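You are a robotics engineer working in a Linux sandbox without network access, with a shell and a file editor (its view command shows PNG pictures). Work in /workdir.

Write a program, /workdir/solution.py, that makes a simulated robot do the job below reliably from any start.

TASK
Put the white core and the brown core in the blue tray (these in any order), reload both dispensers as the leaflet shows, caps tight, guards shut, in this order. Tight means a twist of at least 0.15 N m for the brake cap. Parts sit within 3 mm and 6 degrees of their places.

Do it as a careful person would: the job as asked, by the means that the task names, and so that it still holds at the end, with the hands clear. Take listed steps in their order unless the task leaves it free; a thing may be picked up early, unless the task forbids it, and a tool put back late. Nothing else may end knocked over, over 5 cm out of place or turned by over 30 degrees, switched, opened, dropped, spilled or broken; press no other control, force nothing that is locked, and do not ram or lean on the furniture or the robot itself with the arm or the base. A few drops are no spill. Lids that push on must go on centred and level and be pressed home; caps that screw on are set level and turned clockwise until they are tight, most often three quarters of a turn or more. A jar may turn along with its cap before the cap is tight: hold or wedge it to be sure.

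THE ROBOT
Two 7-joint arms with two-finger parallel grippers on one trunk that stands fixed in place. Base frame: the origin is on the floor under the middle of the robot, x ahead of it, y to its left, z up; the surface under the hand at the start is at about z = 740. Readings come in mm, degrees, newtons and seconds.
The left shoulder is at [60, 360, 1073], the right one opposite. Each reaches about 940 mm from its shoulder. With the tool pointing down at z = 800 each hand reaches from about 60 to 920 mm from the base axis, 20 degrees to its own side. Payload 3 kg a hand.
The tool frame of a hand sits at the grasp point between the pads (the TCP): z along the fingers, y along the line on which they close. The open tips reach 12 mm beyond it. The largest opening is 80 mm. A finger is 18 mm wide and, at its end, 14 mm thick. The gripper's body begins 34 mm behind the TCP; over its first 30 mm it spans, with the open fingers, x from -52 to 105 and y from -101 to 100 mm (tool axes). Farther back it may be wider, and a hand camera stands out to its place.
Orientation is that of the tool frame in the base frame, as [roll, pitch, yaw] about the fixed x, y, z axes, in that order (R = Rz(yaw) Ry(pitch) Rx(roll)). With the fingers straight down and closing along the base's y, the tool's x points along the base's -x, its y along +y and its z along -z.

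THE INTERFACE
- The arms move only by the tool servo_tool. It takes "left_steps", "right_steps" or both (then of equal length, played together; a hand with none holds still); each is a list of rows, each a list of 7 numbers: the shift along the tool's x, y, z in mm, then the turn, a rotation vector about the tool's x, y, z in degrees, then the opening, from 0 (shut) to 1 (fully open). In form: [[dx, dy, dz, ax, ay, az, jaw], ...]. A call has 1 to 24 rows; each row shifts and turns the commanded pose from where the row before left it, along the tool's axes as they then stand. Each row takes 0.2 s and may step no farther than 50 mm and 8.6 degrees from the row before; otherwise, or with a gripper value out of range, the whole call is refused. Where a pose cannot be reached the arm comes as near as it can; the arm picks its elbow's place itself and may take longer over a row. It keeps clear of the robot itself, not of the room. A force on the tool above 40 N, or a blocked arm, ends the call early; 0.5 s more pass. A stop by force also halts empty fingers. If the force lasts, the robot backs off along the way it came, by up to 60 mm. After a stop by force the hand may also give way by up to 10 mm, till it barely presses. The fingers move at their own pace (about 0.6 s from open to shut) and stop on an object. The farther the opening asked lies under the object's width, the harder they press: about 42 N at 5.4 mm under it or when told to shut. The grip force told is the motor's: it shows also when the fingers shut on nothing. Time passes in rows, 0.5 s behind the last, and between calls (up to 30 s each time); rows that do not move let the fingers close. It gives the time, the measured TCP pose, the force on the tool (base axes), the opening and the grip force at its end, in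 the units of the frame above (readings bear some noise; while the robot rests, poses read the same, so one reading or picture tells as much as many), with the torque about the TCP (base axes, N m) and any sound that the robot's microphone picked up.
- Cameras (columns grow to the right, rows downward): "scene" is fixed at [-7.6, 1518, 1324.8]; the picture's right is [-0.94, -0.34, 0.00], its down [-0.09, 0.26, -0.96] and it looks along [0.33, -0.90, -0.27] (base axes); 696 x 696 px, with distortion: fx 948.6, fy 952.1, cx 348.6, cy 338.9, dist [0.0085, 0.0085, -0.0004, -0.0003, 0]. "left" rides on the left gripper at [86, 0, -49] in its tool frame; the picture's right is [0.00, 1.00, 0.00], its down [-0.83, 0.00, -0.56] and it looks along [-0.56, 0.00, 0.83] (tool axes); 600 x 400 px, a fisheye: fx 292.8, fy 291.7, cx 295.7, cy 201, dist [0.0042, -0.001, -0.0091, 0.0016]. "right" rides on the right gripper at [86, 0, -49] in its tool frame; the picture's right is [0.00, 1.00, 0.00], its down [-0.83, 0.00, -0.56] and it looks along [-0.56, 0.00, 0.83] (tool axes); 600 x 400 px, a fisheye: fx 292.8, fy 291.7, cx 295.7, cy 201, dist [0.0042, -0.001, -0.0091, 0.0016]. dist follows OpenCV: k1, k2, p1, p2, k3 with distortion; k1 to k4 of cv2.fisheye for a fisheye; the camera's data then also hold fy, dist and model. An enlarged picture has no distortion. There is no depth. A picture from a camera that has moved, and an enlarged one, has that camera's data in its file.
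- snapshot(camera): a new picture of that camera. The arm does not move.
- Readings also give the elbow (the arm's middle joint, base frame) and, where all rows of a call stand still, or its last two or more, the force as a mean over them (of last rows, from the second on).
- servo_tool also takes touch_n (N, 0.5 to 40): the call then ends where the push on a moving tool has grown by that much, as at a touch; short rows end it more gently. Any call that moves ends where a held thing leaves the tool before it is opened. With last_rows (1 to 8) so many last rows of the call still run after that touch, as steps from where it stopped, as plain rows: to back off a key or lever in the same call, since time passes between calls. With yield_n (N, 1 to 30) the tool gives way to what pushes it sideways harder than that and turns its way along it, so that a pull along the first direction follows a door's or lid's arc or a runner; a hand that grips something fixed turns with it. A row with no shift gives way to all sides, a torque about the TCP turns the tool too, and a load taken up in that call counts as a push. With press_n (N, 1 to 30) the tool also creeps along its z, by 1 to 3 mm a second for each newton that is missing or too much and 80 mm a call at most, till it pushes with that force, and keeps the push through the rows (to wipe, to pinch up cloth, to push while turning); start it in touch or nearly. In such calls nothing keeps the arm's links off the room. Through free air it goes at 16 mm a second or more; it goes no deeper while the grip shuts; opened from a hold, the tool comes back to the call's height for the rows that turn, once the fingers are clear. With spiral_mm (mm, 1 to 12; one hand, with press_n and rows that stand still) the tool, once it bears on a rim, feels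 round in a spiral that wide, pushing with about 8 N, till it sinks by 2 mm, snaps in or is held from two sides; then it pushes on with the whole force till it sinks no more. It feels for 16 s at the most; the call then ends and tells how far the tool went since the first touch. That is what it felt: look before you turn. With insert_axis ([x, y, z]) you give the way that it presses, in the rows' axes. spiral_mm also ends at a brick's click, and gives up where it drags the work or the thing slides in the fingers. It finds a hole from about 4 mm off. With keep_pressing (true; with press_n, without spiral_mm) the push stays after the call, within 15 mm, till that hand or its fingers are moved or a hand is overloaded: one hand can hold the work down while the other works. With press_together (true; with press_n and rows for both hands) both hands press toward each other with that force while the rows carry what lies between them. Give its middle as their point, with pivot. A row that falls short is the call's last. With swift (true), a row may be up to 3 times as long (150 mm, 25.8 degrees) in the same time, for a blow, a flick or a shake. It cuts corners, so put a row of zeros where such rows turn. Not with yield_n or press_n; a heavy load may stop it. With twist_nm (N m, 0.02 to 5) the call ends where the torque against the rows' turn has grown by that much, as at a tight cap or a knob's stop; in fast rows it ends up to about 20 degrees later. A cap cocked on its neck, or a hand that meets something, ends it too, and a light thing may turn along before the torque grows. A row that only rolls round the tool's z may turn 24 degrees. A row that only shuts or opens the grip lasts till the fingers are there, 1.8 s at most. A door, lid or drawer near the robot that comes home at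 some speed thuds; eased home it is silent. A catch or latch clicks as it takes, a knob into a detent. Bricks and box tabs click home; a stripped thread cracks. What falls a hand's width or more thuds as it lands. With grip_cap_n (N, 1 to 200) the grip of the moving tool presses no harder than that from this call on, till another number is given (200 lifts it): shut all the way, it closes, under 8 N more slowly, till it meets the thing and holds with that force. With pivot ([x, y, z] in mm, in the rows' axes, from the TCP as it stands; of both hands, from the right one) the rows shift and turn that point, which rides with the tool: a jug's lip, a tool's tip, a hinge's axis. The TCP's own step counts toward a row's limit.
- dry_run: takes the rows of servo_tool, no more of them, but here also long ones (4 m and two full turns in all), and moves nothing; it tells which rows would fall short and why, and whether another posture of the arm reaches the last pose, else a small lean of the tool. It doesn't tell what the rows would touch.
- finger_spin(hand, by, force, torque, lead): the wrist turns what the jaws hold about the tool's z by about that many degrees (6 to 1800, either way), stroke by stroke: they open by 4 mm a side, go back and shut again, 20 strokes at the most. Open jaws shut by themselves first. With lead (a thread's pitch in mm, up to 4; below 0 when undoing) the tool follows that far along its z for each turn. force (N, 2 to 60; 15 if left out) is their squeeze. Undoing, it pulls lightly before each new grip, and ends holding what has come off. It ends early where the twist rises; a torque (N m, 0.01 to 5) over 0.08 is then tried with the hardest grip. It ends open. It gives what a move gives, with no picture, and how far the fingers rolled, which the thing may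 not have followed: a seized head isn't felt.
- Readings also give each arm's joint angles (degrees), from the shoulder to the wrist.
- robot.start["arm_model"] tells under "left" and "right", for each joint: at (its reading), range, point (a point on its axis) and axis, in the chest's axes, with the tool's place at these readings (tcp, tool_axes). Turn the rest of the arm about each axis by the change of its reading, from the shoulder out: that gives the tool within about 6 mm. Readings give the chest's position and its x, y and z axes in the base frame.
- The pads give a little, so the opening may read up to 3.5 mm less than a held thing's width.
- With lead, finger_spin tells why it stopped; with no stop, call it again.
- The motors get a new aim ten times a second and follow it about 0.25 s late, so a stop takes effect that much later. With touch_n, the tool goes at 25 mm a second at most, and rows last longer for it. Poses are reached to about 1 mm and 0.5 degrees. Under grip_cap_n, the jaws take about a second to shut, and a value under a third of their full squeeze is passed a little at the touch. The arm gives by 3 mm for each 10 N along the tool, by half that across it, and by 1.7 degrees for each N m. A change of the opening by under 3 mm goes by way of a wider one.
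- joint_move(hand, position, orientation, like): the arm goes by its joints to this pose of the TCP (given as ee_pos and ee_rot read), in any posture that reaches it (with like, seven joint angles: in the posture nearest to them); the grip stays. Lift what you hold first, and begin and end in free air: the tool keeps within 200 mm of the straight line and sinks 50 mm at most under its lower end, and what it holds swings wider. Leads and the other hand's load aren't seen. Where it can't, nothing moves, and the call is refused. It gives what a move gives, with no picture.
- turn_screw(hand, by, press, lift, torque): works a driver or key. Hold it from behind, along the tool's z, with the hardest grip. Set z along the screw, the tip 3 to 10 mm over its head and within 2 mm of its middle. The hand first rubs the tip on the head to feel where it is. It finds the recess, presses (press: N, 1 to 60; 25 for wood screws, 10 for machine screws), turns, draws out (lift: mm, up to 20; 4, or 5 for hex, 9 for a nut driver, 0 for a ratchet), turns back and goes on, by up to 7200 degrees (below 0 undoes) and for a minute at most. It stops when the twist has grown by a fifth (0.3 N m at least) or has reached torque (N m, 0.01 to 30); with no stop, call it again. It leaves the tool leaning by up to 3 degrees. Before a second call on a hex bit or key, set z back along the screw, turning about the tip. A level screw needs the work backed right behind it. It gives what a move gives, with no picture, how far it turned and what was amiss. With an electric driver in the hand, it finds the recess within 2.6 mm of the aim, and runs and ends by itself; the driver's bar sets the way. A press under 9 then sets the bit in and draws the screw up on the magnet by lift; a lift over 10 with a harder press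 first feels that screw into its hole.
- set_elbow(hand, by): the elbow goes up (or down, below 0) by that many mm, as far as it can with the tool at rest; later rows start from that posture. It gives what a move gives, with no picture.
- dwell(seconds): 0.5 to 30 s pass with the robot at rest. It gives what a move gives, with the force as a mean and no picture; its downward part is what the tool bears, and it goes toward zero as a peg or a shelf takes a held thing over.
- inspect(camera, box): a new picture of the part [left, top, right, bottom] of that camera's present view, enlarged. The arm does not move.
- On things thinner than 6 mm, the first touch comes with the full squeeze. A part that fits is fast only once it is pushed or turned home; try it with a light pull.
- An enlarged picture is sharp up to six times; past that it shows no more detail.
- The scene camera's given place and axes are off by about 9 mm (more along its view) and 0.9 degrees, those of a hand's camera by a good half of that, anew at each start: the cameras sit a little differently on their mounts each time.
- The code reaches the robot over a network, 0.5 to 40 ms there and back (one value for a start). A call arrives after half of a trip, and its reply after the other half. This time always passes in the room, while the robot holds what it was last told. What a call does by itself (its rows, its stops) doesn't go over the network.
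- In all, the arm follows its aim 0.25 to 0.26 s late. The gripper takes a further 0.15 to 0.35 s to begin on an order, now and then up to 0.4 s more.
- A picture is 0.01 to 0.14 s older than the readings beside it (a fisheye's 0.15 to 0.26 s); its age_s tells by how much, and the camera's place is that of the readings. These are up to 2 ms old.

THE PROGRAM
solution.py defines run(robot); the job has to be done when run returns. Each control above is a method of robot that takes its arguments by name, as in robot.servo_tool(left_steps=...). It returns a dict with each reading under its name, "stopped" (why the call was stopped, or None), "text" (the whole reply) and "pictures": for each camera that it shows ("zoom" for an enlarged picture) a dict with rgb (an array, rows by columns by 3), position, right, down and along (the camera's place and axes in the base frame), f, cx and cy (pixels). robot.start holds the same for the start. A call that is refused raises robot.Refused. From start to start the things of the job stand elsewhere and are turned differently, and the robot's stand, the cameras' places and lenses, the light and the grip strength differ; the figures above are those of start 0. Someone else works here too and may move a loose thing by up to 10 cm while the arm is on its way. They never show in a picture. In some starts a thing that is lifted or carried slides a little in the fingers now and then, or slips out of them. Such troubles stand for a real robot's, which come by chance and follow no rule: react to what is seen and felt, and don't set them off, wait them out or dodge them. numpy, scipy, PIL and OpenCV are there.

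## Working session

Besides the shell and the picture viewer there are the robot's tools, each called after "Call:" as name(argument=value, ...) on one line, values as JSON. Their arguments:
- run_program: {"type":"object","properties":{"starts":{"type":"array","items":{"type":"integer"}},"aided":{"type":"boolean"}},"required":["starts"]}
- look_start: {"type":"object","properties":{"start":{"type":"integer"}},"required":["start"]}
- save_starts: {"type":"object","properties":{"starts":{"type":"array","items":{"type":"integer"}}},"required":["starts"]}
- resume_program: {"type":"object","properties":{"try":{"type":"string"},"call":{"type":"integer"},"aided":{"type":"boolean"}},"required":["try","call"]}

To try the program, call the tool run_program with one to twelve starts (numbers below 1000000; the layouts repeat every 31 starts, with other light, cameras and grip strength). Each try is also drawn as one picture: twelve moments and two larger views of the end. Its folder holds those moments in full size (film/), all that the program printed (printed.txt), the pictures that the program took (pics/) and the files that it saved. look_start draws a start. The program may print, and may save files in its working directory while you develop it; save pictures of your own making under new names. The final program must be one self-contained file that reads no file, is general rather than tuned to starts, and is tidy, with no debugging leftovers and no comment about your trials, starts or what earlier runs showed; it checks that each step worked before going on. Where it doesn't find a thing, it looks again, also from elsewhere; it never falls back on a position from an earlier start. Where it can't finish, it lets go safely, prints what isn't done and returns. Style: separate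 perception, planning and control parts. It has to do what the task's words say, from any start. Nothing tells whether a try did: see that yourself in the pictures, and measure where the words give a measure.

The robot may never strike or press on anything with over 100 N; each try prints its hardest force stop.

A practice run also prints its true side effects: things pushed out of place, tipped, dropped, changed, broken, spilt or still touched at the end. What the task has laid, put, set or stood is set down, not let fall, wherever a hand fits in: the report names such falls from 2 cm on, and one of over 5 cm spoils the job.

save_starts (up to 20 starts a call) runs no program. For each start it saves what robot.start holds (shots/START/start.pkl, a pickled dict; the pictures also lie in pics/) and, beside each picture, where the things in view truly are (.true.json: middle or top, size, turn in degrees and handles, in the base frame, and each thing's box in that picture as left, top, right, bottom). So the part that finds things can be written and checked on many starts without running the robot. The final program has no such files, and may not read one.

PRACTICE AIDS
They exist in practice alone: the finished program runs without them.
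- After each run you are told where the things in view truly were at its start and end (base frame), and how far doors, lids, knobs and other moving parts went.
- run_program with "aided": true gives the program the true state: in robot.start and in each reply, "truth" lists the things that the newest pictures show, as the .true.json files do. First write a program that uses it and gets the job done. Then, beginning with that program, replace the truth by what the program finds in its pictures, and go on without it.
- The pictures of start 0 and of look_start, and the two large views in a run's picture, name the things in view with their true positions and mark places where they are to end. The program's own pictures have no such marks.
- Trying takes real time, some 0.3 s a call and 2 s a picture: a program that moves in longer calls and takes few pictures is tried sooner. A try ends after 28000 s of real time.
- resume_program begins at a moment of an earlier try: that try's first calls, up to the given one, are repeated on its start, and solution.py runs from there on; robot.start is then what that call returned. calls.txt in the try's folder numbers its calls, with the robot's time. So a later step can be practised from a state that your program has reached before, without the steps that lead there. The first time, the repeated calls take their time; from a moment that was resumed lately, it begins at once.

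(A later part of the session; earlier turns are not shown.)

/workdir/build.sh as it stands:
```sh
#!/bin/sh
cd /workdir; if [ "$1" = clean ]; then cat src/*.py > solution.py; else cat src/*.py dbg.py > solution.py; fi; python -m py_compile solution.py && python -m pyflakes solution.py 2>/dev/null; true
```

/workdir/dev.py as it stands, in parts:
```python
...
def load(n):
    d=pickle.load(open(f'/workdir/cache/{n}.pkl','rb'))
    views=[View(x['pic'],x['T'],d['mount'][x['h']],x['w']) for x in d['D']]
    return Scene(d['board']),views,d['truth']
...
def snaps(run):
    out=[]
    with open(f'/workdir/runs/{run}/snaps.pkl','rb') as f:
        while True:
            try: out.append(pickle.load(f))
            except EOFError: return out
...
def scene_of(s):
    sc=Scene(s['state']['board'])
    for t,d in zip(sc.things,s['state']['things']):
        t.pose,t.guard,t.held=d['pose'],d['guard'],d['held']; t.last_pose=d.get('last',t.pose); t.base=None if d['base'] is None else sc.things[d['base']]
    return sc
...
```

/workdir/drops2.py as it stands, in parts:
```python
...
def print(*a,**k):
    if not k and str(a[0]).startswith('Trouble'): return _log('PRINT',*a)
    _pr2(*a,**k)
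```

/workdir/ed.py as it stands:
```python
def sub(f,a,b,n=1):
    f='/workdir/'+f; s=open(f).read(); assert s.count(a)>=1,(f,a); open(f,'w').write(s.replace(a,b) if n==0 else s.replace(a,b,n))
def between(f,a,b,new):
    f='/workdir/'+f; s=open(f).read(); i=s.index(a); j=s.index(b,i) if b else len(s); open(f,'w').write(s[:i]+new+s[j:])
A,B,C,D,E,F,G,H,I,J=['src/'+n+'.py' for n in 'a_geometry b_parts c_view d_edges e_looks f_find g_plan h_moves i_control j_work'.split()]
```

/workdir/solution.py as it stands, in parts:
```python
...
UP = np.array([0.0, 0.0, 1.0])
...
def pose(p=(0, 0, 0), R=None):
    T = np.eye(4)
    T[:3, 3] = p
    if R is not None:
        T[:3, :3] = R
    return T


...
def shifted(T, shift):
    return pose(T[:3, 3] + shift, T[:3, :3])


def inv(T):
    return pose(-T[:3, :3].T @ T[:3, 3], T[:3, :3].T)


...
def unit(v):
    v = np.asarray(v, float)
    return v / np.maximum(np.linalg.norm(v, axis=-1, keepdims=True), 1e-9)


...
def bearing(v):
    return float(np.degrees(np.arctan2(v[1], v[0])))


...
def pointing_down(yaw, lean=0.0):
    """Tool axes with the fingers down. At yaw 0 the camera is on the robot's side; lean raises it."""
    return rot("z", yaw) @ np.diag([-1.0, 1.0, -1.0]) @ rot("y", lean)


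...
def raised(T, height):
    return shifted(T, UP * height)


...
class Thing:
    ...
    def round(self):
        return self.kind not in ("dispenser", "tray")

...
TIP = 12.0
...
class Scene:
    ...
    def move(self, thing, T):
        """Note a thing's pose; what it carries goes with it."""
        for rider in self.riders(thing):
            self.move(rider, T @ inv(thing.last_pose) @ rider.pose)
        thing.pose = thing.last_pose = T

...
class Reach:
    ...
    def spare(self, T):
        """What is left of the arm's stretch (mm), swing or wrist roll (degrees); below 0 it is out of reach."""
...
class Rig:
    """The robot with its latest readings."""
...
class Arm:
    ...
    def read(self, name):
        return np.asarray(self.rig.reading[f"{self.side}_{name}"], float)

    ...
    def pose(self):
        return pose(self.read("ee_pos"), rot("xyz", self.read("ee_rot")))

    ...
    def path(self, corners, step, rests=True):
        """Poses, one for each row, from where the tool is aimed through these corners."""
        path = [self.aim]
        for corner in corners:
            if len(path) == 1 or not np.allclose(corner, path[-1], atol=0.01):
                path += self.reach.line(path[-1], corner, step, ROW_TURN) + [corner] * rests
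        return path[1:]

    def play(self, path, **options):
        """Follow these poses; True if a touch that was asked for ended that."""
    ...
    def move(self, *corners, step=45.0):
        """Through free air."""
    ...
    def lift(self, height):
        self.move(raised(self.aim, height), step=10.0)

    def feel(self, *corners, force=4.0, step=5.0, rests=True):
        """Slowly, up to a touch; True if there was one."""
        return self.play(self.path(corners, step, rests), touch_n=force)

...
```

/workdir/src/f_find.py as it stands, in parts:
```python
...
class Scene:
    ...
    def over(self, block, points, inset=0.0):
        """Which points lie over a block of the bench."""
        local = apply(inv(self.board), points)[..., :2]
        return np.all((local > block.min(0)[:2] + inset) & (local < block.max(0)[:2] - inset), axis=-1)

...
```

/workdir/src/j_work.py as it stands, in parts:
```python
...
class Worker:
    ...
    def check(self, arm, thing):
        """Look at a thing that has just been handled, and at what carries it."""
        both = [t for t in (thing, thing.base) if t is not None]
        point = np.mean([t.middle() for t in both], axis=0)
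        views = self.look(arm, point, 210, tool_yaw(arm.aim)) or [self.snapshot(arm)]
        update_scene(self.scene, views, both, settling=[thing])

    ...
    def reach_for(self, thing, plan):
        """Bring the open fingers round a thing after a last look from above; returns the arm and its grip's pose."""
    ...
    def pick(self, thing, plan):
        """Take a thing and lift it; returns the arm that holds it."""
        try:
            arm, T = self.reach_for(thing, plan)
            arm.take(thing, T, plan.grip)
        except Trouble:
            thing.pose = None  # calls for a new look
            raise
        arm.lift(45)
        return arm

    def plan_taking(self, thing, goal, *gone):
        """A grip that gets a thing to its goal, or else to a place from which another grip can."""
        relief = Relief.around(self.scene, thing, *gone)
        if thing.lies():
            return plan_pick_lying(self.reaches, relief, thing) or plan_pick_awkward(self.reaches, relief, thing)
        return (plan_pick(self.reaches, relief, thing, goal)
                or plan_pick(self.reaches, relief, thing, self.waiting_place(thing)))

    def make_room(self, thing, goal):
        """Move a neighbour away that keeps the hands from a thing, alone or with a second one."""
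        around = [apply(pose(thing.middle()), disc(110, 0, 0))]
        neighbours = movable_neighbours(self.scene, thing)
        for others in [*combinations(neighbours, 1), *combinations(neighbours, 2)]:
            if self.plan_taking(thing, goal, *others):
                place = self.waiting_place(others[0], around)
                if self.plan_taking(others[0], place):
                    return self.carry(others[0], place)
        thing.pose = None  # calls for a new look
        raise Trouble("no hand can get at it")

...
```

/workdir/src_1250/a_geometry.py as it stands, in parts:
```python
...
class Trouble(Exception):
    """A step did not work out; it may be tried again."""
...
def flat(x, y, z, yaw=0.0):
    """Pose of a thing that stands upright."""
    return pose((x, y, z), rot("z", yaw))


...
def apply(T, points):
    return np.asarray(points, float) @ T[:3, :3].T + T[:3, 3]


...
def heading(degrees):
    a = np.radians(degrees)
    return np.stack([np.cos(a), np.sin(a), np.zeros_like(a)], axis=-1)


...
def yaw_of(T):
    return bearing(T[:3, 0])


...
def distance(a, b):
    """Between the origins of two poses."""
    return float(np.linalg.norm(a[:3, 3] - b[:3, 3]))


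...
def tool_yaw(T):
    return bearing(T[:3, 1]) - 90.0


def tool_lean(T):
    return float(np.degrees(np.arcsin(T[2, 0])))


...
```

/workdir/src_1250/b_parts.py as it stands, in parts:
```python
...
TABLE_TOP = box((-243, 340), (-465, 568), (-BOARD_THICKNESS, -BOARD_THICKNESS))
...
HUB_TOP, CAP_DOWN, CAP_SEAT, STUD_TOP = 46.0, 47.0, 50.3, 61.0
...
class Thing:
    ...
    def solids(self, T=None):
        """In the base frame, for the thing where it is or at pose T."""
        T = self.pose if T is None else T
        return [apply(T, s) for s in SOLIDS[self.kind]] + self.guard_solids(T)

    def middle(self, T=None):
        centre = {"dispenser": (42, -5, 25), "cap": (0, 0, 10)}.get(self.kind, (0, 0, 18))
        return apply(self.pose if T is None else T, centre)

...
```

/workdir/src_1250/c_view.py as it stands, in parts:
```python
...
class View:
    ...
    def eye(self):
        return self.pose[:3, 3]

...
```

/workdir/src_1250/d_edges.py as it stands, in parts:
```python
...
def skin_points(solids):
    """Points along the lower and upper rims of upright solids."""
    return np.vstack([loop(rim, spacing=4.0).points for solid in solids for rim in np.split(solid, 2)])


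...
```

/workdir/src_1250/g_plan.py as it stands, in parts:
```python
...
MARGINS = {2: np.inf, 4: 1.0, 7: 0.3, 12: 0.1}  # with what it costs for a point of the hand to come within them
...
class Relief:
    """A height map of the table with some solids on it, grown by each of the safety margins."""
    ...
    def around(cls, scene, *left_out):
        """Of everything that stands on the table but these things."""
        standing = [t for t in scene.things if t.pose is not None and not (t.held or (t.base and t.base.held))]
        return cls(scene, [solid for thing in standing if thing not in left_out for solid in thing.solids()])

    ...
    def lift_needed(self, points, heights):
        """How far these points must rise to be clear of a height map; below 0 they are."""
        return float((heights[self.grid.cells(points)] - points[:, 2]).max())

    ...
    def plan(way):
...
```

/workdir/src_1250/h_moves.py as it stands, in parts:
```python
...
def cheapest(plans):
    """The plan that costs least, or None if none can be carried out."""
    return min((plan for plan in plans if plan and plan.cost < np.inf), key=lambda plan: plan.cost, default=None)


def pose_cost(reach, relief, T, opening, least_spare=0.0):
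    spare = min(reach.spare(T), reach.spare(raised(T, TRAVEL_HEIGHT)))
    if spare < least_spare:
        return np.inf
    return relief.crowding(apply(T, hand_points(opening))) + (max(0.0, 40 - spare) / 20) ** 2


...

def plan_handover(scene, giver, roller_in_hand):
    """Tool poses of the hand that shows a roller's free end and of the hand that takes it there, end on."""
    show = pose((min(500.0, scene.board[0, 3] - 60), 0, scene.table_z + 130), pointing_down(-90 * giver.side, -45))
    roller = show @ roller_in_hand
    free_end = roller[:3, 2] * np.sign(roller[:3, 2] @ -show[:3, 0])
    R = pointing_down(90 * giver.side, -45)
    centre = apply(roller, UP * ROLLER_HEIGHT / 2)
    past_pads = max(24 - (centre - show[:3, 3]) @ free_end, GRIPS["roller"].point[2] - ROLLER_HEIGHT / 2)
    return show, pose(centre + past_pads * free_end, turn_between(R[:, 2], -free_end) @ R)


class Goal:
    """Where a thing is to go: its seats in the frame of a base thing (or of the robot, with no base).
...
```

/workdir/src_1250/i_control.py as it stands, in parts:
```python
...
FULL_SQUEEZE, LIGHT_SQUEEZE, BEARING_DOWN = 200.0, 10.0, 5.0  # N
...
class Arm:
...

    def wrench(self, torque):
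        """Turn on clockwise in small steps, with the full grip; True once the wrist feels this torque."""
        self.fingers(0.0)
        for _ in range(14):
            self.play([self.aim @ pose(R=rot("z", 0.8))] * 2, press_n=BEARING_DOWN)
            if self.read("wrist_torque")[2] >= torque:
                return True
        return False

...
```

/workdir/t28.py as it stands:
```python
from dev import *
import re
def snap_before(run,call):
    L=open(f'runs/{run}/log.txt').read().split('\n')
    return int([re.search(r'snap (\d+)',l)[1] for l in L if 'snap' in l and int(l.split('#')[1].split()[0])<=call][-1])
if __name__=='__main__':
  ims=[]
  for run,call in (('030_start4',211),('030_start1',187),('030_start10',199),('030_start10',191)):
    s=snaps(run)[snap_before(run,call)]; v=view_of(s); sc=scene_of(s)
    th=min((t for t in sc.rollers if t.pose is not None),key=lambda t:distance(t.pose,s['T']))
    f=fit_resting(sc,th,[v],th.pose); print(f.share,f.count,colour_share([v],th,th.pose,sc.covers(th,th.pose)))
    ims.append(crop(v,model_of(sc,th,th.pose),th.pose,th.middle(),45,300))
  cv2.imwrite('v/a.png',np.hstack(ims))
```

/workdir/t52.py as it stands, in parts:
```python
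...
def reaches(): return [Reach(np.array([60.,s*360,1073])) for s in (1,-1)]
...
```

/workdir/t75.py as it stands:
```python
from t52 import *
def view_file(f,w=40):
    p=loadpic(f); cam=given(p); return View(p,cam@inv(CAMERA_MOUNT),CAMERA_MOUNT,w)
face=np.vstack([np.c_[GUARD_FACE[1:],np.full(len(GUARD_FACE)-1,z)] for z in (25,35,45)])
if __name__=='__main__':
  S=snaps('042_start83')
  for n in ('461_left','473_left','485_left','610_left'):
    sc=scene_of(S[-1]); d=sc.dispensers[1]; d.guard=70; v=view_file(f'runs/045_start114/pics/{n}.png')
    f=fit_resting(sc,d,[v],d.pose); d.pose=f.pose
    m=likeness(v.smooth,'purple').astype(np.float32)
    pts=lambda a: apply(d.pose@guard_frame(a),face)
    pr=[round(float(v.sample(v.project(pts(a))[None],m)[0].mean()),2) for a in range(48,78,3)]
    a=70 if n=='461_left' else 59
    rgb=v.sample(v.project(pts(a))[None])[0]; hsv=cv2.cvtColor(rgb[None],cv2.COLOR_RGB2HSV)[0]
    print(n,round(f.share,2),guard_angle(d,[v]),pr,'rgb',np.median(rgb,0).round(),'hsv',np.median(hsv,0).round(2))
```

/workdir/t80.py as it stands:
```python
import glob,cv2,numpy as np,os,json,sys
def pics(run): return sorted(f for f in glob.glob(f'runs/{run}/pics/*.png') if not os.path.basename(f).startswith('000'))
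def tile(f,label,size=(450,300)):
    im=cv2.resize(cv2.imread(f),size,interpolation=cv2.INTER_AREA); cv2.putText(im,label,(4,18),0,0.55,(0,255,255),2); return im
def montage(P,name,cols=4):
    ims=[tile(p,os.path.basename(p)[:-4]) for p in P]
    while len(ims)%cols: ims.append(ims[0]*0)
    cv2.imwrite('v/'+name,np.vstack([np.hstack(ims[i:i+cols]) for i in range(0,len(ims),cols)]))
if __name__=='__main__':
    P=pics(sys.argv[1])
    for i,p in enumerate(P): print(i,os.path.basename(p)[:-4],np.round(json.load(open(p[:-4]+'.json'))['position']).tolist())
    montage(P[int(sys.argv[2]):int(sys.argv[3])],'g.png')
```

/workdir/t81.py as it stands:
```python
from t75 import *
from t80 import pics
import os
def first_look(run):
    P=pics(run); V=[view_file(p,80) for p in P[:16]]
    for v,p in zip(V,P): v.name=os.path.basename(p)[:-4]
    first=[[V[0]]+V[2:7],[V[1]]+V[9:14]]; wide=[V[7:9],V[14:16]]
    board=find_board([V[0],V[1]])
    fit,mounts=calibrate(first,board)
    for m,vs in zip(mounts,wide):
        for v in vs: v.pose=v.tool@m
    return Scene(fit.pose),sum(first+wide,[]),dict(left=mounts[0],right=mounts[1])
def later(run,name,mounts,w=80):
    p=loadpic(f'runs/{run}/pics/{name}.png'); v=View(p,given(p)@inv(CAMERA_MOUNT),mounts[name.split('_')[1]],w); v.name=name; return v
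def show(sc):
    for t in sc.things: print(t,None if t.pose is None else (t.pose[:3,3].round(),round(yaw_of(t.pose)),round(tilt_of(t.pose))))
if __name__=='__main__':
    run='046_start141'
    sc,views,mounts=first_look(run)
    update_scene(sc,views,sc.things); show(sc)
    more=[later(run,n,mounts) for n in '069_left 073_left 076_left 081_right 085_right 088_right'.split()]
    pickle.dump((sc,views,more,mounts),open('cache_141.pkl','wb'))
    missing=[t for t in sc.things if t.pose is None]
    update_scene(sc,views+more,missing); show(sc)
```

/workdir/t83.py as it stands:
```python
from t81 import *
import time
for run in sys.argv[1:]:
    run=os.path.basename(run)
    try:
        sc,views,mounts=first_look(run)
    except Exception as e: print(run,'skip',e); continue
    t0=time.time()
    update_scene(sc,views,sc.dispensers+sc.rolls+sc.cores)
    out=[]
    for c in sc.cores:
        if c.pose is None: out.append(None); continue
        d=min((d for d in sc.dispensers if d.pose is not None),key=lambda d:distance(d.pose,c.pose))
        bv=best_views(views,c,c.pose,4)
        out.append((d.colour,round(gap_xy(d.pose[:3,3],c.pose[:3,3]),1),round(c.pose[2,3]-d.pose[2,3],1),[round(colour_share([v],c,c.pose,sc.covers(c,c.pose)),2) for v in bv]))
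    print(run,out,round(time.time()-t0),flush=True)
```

```bash
cd /workdir; cat > ex5.py <<'E'


def run(robot):
    rig=Rig(robot); arm=rig.arms[0]; rig.arms[1].move(pose((380,-480,1030),pointing_down(0)))
    caps=[t for t in robot.start['truth'] if t['name']=='brake cap']; print(caps)
    arm.opening=0
    for k,c in enumerate(sorted(caps,key=lambda t:-t['centre'][0])):
        c=np.array([*c['centre'][:2],740.]); away=unit((c-arm.reach.shoulder)*[1,1,0])
        R=pointing_down(bearing(away)+170,(45,30)[k])
        T=pose(c-34*away+3*UP-R@[-9,0,TIP],R)
        print('spare',arm.reach.spare(T))
        arm.move(pose((560,330,1000),arm.aim[:3,:3]),pose((600,380,950),R),raised(T,120),raised(T,25))
        if k==0:
            for x in (930,940,950,960,970,980):
                P=pose((x,426,760),R); d=inv(arm.aim)@P
                r=robot.dry_run(left_steps=[[*map(float,d[:3,3]),0,0,0,0]]); print(x,round(arm.reach.spare(P)),r['text'][:300])
        print('touch',arm.feel(raised(T,-6)),(arm.pose-T)[:3,3].round(1),arm.read('contact_force'),(arm.aim-arm.pose)[:3,3].round(1))
        for i in range(4):
            if k==0: arm.play(arm.path([shifted(arm.aim,-15*away)],5.0),press_n=5.0,insert_axis=[float(v) for v in -arm.aim[2,:3]])
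            else: arm.play(arm.path([shifted(arm.aim,-15*away-UP*(i==0))],5.0))
            print((arm.pose-T)[:3,3].round(1),arm.read('contact_force'),rig.reading['text'][:200])
        arm.lift(120)
E
cat src/*.py ex5.py > solution.py; cat o1.txt
```

```text
046_start141 [('teal', 0.6, np.float64(12.0), [0.82, 0.67, 0.86, 0.79]), ('orange', 0.1, np.float64(12.0), [1.0, 1.0, 1.0, 0.53])] 18
046_start124 [('orange', 0.3, np.float64(12.0), [0.96, 0.96, 0.89, 0.97]), ('orange', 718.6, np.float64(12.3), [0.96, 0.96, 0.82, 0.82])] 31
```

Call:
run_program(starts=[127], aided=true)

```text
start 127: the program ran to its end; ended at 41 s after 22 calls; force stops 0; side effects: none; picture: runs/047_start127/film.png
truly, at the start (base frame, mm): white core middle [597.0, 315.0, 770.0], turned 120.0 degrees; scrap tray top [862.0, -379.0, 744.0], turned -89.0 degrees; brown core middle [676.0, -357.0, 770.0], turned 88.0 degrees; orange hand dispenser middle [642.0, 323.0, 770.0], turned -80.0 degrees; pressure roller middle [576.0, -385.0, 758.0], turned 90.0 degrees; yellow refill roll middle [578.0, -43.0, 757.0], turned 39.0 degrees; teal hand dispenser middle [674.0, -402.0, 770.0], turned 178.0 degrees; pressure roller middle [798.0, -175.0, 770.0], turned -151.0 degrees; red refill roll middle [550.0, 154.0, 757.0], turned -148.0 degrees; brake cap middle [856.0, 406.0, 751.0], turned -140.0 degrees; brake cap middle [848.0, 269.0, 751.0], turned -22.0 degrees; orange hand dispenser guard middle [707.0, 252.0, 770.0], turned to 70.0 degrees (shut 14.0, open 70.0); teal hand dispenser guard middle [590.0, -450.0, 770.0], turned to 70.0 degrees (shut 14.0, open 70.0); blue tray middle [862.0, -379.0, 755.0], turned -89.0 degrees; leaflet middle [992.0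, -37.0, 873.0], turned -89.0 degrees
truly, at the end (base frame, mm): white core middle [562.0, 305.0, 770.0], turned 125.0 degrees; scrap tray top [862.0, -379.0, 744.0], turned -89.0 degrees; brown core middle [676.0, -357.0, 770.0], turned 88.0 degrees; orange hand dispenser middle [605.0, 317.0, 770.0], turned -75.0 degrees; pressure roller middle [576.0, -385.0, 758.0], turned 90.0 degrees; yellow refill roll middle [578.0, -43.0, 757.0], turned 39.0 degrees; teal hand dispenser middle [674.0, -402.0, 770.0], turned 178.0 degrees; pressure roller middle [798.0, -175.0, 770.0], turned -151.0 degrees; red refill roll middle [550.0, 154.0, 757.0], turned -148.0 degrees; brake cap middle [800.0, 403.0, 751.0], turned -140.0 degrees; brake cap middle [789.0, 276.0, 751.0], turned -23.0 degrees; orange hand dispenser guard middle [676.0, 251.0, 770.0], turned to 70.0 degrees (shut 14.0, open 70.0); teal hand dispenser guard middle [590.0, -450.0, 770.0], turned to 70.0 degrees (shut 14.0, open 70.0); leaflet middle [992.0, -37.0, 873.0], turned -89.0 degrees
truly, parts that move: orange hand dispenser guard turns from 14 (shut) to 70 (open) degrees: 70 at the start, 70 to 70 on the way, 70 at the end; teal hand dispenser guard turns from 14 (shut) to 70 (open) degrees: 70 at the start, 70 to 70 on the way, 70 at the end
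 shoulder); short by 13.0 mm and 0.0 degrees; no clear posture reaches the last pose from here)
970 -28 left hand would fall short: row 1 (row 1: joint 2 at its end (1 is at the shoulder); short by 23.0 mm and 0.0 degrees; no clear posture reaches the last pose from here)
980 -37 left hand would fall short: row 1 (row 1: joint 2 at its end (1 is at the shoulder); short by 34.0 mm and 0.0 degrees; no clear posture reaches the last pose from here)
touch True [ 0.1 -0.1  0.3] [ 1.  -0.2  1.3] [-0.1  0.1 -0.1]
[-14.2  -0.4   0.1] [ 2.3 -0.2  5. ] time: 16.4
left_ee_pos: [805.7, 403.9, 757.9]
left_ee_rot: [179.9, -45.3, -6.6]
left_contact_force: [2.3, -0.2, 5.0]
left_wrist_torque: [0.02, -0.05, 0.04]
left_width: 0.1
left_grasp_force: 17.5
left_
[-29.7  -1.7   0.1] [ 0.4 -0.4  3.3] time: 17.9
left_ee_pos: [790.2, 402.6, 757.9]
left_ee_rot: [179.7, -45.1, -6.5]
left_contact_force: [0.4, -0.4, 3.3]
left_wrist_torque: [-0.02, 0.05, 0.03]
left_width: 0.1
left_grasp_force: 17.5
left_
[-44.6  -2.9   0.1] [0.3 0.  4.2] time: 19.4
left_ee_pos: [775.3, 401.4, 757.9]
left_ee_rot: [179.7, -45.0, -6.5]
left_contact_force: [0.3, 0.0, 4.2]
left_wrist_torque: [-0.03, 0.0, 0.07]
left_width: 0.1
left_grasp_force: 17.3
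left_jo
[-59.3  -3.5   0.3] [-0.3 -0.3  4.2] time: 20.9
left_ee_pos: [760.6, 400.8, 758.1]
left_ee_rot: [179.8, -45.0, -6.5]
left_contact_force: [-0.3, -0.3, 4.2]
left_wrist_torque: [-0.02, 0.08, 0.03]
left_width: 0.1
left_grasp_force: 16.6
left
spare -4.533906929095281
touch True [ 1.1 -0.3  0.3] [-0.2 -1.3 -0.1] [-1.1  0.3  0. ]
[-13.3   1.3   0.2] [ 1.1 -0.8  3.2] time: 33.7
left_ee_pos: [802.6, 273.7, 758.1]
left_ee_rot: [-179.9, -30.2, -16.7]
left_contact_force: [1.1, -0.8, 3.2]
left_wrist_torque: [-0.01, -0.04, 0.0]
left_width: 0.1
left_grasp_force: 17.5
lef
[-29.2   2.1   0. ] [-0.7 -1.7  3.9] time: 35.1
left_ee_pos: [786.7, 274.5, 757.9]
left_ee_rot: [-179.9, -30.2, -16.7]
left_contact_force: [-0.7, -1.7, 3.9]
left_wrist_torque: [0.01, 0.02, -0.01]
left_width: 0.1
left_grasp_force: 17.3
le
[-44.1   5.    0.2] [ 1.  -1.2  4.2] time: 36.4
left_ee_pos: [771.8, 277.4, 758.1]
left_ee_rot: [-179.9, -30.2, -16.7]
left_contact_force: [1.0, -1.2, 4.2]
left_wrist_torque: [-0.01, 0.05, 0.03]
left_width: 0.1
left_grasp_force: 17.3
lef
[-59.5   6.5   0.3] [ 1.  -0.5  4. ] time: 37.7
left_ee_pos: [756.4, 278.9, 758.2]
left_ee_rot: [-179.9, -30.1, -16.7]
left_contact_force: [1.0, -0.5, 4.0]
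left_wrist_torque: [0.01, -0.02, -0.02]
left_width: 0.1
left_grasp_force: 17.0
le
```

```bash
cd /workdir; grep -n "spare\|fall short\|^9[0-9]0" runs/047_start127/printed.txt | cut -c1-260; python - <<'E'
import pickle,glob
f=sorted(glob.glob('/workdir/shots/*/start.pkl'))[0]; s=pickle.load(open(f,'rb')); m=s['arm_model']['left']; print(m['range']); print(m['point'][:2],m['axis'][:2])
E
cat o1.txt; cat t52.py | head -20
```

```text
2:spare -5.391049259423511
3:930 -6 every row is in reach
4:940 -6 every row is in reach
5:950 -9 left hand would fall short: row 1 (row 1: joint 2 at its end (1 is at the shoulder); short by 4.0 mm and 0.0 degrees; no clear posture reaches the last pose from here)
6:960 -18 left hand would fall short: row 1 (row 1: joint 2 at its end (1 is at the shoulder); short by 13.0 mm and 0.0 degrees; no clear posture reaches the last pose from here)
7:970 -28 left hand would fall short: row 1 (row 1: joint 2 at its end (1 is at the shoulder); short by 23.0 mm and 0.0 degrees; no clear posture reaches the last pose from here)
8:980 -37 left hand would fall short: row 1 (row 1: joint 2 at its end (1 is at the shoulder); short by 34.0 mm and 0.0 degrees; no clear posture reaches the last pose from here)
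42:spare -4.533906929095281
[[-164.0, 164.0], [-99.0, 99.0], [-164.0, 164.0], [6.0, 174.0], [-164.0, 164.0], [-33.0, 179.0], [-209.0, 119.0]]
[[60.0, 360.0, 0.0], [60.0, 360.0, 0.0]] [[0.0, 0.0, -1.0], [0.2657, 0.9641, 0.0]]
046_start141 [('teal', 0.6, np.float64(12.0), [0.82, 0.67, 0.86, 0.79]), ('orange', 0.1, np.float64(12.0), [1.0, 1.0, 1.0, 0.53])] 18
046_start124 [('orange', 0.3, np.float64(12.0), [0.96, 0.96, 0.89, 0.97]), ('orange', 718.6, np.float64(12.3), [0.96, 0.96, 0.82, 0.82])] 31
046_start125 [('orange', 0.2, np.float64(12.0), [0.92, 0.92, 0.9, 0.8]), ('teal', 0.8, np.float64(12.0), [0.99, 0.88, 0.76, 0.67])] 34
046_start126 [('teal', 1.1, np.float64(12.0), [0.98, 0.98, 0.91, 0.85]), ('orange', 0.1, np.float64(12.0), [0.87, 0.87, 0.86, 0.67])] 18
046_start127 [('orange', 0.3, np.float64(12.0), [1.0, 1.0, 0.99, 0.9]), ('orange', 675.4, np.float64(11.6), [0.99, 0.95, 0.89, 0.71])] 29
046_start128 [('teal', 0.8, np.float64(12.0), [0.99, 0.98, 0.9, 0.93]), ('orange', 1.1, np.float64(12.7), [0.94, 0.77, 0.63, 0.42])] 43
from t28 import *
import dev
def reaches(): return [Reach(np.array([60.,s*360,1073])) for s in (1,-1)]
def state_after(run,call):
    S=snaps(run); return scene_of(S[snap_before(run,call)+1])
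if __name__=='__main__':
    S=snaps('038_start10'); sc=scene_of(S[snap_before('038_start10',535)]); cap=[c for c in sc.caps if c.pose is None][0]
    sc.move(cap,flat(925,344,740)); rel=Relief.around(sc,cap); r=reaches()[0]
    for lean in (20,30,35,40,45,50,55,60,-30,-40):
        hold=pose(GRIPS['cap'].point+UP*(tip_depth(lean)-TIP),pointing_down(0,lean))
        Ts=tool_poses(cap,[cap.pose],hold); sp=[min(r.spare(T),r.spare(raised(T,72))) for T in Ts]
        i=np.argsort(sp)[::-1][:6]
        print(lean,[(round(tool_yaw(Ts[k])),round(sp[k]),round(min(99,rel.crowding(apply(Ts[k],hand_points(40)))))) for k in i])
```

```bash
cd /workdir; export OMP_NUM_THREADS=1 OPENBLAS_NUM_THREADS=1; python - <<'E'
from ed import *
sub(H,'''def plan_handover(scene''','''def plan_drag(reaches, relief, cap):
    """How to set the shut fingertips on the near brim of a cap, and the pull that draws it toward the robot."""
    plans, skin = [], skin_points(cap.solids(raised(cap.pose, 2)))
    for reach, turn, lean, length in product(reaches, range(-60, 61, 10), (15, 30, 45), (80, 50, 25)):
        way = bearing(reach.shoulder - cap.middle()) + turn
        R, shifts = pointing_down(way, lean), np.outer(np.linspace(0, length, 5), heading(way))
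        T = pose(apply(cap.pose, 3 * UP) + 34 * heading(way) - R @ (-9, 0, TIP), R)
        free = relief.lift_needed(skin + shifts[1:, None], relief.maps[min(MARGINS)]) < 0
        if free and relief.scene.over(TABLE_TOP, cap.middle() + shifts[-1], cap.radius):
            cost = max(pose_cost(reach, relief, shifted(T, shift), 0.0) for shift in shifts)
            plans.append(Plan(cost=cost + abs(turn) / 10 + (80 - length) / 5, reach=reach, pose=T, way_in=[T],
                              opening=0.0, pull=shifts[-1]))
    return cheapest(plans)


def plan_handover(scene''')
sub(I,'''    def wrench(self''','''    def drag(self, pull):
        """Draw what the fingertips rest on along the table."""
        down = [float(v) for v in -self.aim[2, :3]]
        self.play(self.path([shifted(self.aim, pull)], 5.0), press_n=BEARING_DOWN, insert_axis=down)

    def wrench(self''')
sub(J,'''        """Move a neighbour away that keeps the hands from a thing, alone or with a second one."""''','''        """Move a neighbour away that keeps the hands from a thing, alone or with a second one; else draw it nearer."""''')
sub(J,'''        thing.pose = None  # calls for a new look
        raise Trouble("no hand can get at it")
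''','''        if thing.kind == "cap" and (plan := plan_drag(self.reaches, Relief.around(self.scene, thing), thing)):
            return self.draw_nearer(thing, plan)
        thing.pose = None  # calls for a new look
        raise Trouble("no hand can get at it")

    def draw_nearer(self, cap, plan):
        arm, _ = self.reach_for(cap, plan)
        arm.drag(plan.pull)
        self.scene.move(cap, shifted(cap.pose, plan.pull))
        arm.lift(40)
        self.check(arm, cap)
''')
E
cat t65.py | head -30; cat > t84.py <<'E'
from t52 import *
import time
sc=scene_of(snaps('042_start83')[-1]); print(sc.board[:3,3],yaw_of(sc.board))
class W(Worker):
    def __init__(s,sc): s.scene=sc; s.reaches=reaches()
w=W(sc); cap=sc.caps[1]; cap.base=None
d=sc.dispensers[1]
goal=Goal('stud',d,[flat(0,0,CAP_SEAT)],STUD_TOP-CAP_SEAT,5,snug=True)
for x,y in ((952,426),(985,400),(960,480),(990,300),(940,260),(900,250),(930,235),(1000,450)):
    sc.move(cap,flat(x,y,740)); t=time.time()
    for k in range(3):
        p=w.plan_taking(cap,goal)
        if p: print((x,y),'pick',cap.pose[:2,3].round(),round(tool_lean(p.pose)),round(p.cost,1),round(time.time()-t)); break
        q=plan_drag(w.reaches,Relief.around(sc,cap),cap)
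        if not q: print((x,y),'none',round(time.time()-t)); break
        print((x,y),'drag',q.pull.round(),round(tool_lean(q.pose)),round(tool_yaw(q.pose)),round(q.cost,1),round(q.reach.spare(q.pose))); sc.move(cap,shifted(cap.pose,q.pull))
E
python t84.py; cat o1.txt | tail -n +7
```

```text
from t53 import *
import time,dev
class FakeRig:
    def __init__(s): s.arms=[Plan(reach=r) for r in reaches()]
class W(Worker):
    def carry(s,th,goal):
        p=s.plan_taking(th,goal)
        if p is None: print('   blocked',th); return s.make_room(th,goal)
        if th.lies(): T=goal.places(s.scene,th)[0]
        else:
            hold=inv(th.pose)@p.pose; q=plan_placing(p.reach,Relief.around(s.scene,th),th,goal,hold)
            if q is None: goal=s.waiting_place(th); q=plan_placing(p.reach,Relief.around(s.scene,th),th,goal,hold)
            T=q.pose@inv(hold)
        print('   carry',th,th.pose[:3,3].round(),'->',goal.name,T[:3,3].round(),round(yaw_of(T)),'ends'*(p.grip in AWKWARD_GRIPS.values()),'cost',round(p.cost,1)); s.scene.move(th,T); th.base=goal.base
    def search(s,t): assert t.pose is not None
    def empty_hands(s,*a): pass
def finish(sc,upto=6):
    w=W(FakeRig()); w.scene=sc; steps=job_steps(sc)
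    for st in steps[:upto]:
        for t in st.choice:
            if t.goal is None and st.thing is None and st.goal.met(t): st.thing=t; t.goal=st.goal
    t0=time.time()
    try: work_through(w,steps[:upto])
    except Lost as e: print('LOST',e)
    print('   cpu',round(time.time()-t0))
dev.print=lambda *a,**k: None if str(a[0]).startswith('Working') else print(*a,**k)
if __name__=='__main__':
  for run,call in CASES[:3]:
    sc,th,views=stuck(run,call); print(run,call,th.middle(),round(tilt_of(th.pose))); finish(sc)
[793.1  -85.1  752.31] 0.04016464596640684
Traceback (most recent call last):
  File "/workdir/t83.py", line 13, in <module>
    d=min((d for d in sc.dispensers if d.pose is not None),key=lambda d:distance(d.pose,c.pose))
ValueError: min() iterable argument is emptyTraceback (most recent call last):
  File "/workdir/t84.py", line 14, in <module>
    q=plan_drag(w.reaches,Relief.around(sc,cap),cap)
  File "/workdir/src/h_moves.py", line 138, in plan_drag
    free = relief.lift_needed(skin + shifts[1:, None], relief.maps[min(MARGINS)]) < 0
           ~~~~~~~~~~~~~~~~~~^^^^^^^^^^^^^^^^^^^^^^^^^^^^^^^^^^^^^^^^^^^^^^^^^^^^
  File "/workdir/src/g_plan.py", line 88, in lift_needed
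    return float((heights[self.grid.cells(points)] - points[:, 2]).max())
                  ~~~~~~~~~~~~~~~~~~~~~~~~~~~~~~~~~^~~~~~~~~~~~~~
ValueError: operands could not be broadcast together with shapes (4,182) (4,3) 
```

```bash
cd /workdir; export OMP_NUM_THREADS=1 OPENBLAS_NUM_THREADS=1; python - <<'E'
from ed import *
sub(H,"relief.lift_needed(skin + shifts[1:, None], relief","relief.lift_needed(np.vstack(skin + shifts[1:, None]), relief")
s=open('t81.py').read()
s=s.replace('''    P=pics(run); V=[view_file(p,80) for p in P[:16]]
''','''    P=pics(run); side=[p.split('_')[-1][0] for p in P]
    a=side.index('r',2); b=side.index('l',a)
    V=[view_file(p,80) for p in P[:b]]; high=lambda v: v.eye[2]>1060
    R=V[a:b]; k=next(i for i,v in enumerate(R) if high(v)); R=R[:k]+[v for v in R[k:k+3] if high(v)]
''').replace('''first=[[V[0]]+V[2:7],[V[1]]+V[9:14]]; wide=[V[7:9],V[14:16]]''','''first=[[V[0]]+[v for v in V[2:a] if not high(v)],[V[1]]+[v for v in R if not high(v)]]; wide=[[v for v in V[2:a] if high(v)],[v for v in R if high(v)]]''')
open('t81.py','w').write(s)
s=open('t83.py').read().replace("d=min((d for d in sc.dispensers if d.pose is not None),key=lambda d:distance(d.pose,c.pose))","d=min((d for d in sc.dispensers if d.pose is not None),key=lambda d:distance(d.pose,c.pose),default=c)").replace("print(run,out,","print(run,len(views),[d.pose is not None for d in sc.dispensers],out,").replace("round(c.pose[2,3]-d.pose[2,3],1)","round(float(c.pose[2,3]-d.pose[2,3]),1)")
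open('t83.py','w').write(s)
E
(python t83.py 046_start129 046_start124 046_start127 046_start130 runs/046_start14[56] runs/046_start176 runs/045_start* runs/044_start* > o1.txt 2>&1 &) ; python t84.py; cat o1.txt
```

```text
[793.1  -85.1  752.31] 0.04016464596640684
(952, 426) drag [-78. -20.   0.] 45 -166 2.0 20
(952, 426) pick [874. 406.] -20 2.9 2
(985, 400) none 1
(960, 480) none 1
(990, 300) none 1
(940, 260) drag [-79.   9.   0.] 30 -186 3.1 7
(940, 260) pick [861. 269.] -10 1.8 1
(900, 250) pick [900. 250.] -25 6.0 0
(930, 235) pick [930. 235.] 40 14.6 0
(1000, 450) none 1
```

```bash
cd /workdir; ./build.sh clean; awk 'length>120' solution.py; wc -l solution.py; sleep 100; cat o1.txt
```

```text
2200 solution.py
046_start129 18 [True, True] [('teal', 0.5, 12.0, [0.92, 0.94, 0.78, 0.9]), ('orange', 0.3, 12.0, [0.88, 0.95, 0.92, 0.67])] 18
046_start124 skip 
046_start127 16 [False, True] [('orange', 0.3, 12.0, [1.0, 1.0, 0.99, 0.9]), ('orange', 675.4, 11.6, [0.99, 0.95, 0.89, 0.71])] 30
046_start130 18 [True, True] [('teal', 0.5, 12.0, [1.0, 0.98, 0.95, 0.85]), ('orange', 0.5, 12.0, [0.92, 0.9, 0.97, 0.85])] 15
046_start145 16 [True, True] [('teal', 1.2, 12.0, [0.94, 0.97, 0.98, 0.85]), ('orange', 0.4, 12.0, [0.95, 0.93, 0.95, 0.95])] 17
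046_start146 18 [True, True] [('teal', 0.8, 12.0, [0.92, 0.91, 0.91, 0.79]), ('orange', 0.3, 12.0, [0.99, 0.97, 0.98, 0.92])] 16
046_start176 16 [True, True] [('teal', 0.9, 12.0, [0.94, 0.97, 0.97, 0.88]), ('orange', 0.5, 12.0, [0.97, 0.97, 1.0, 0.84])] 15
```

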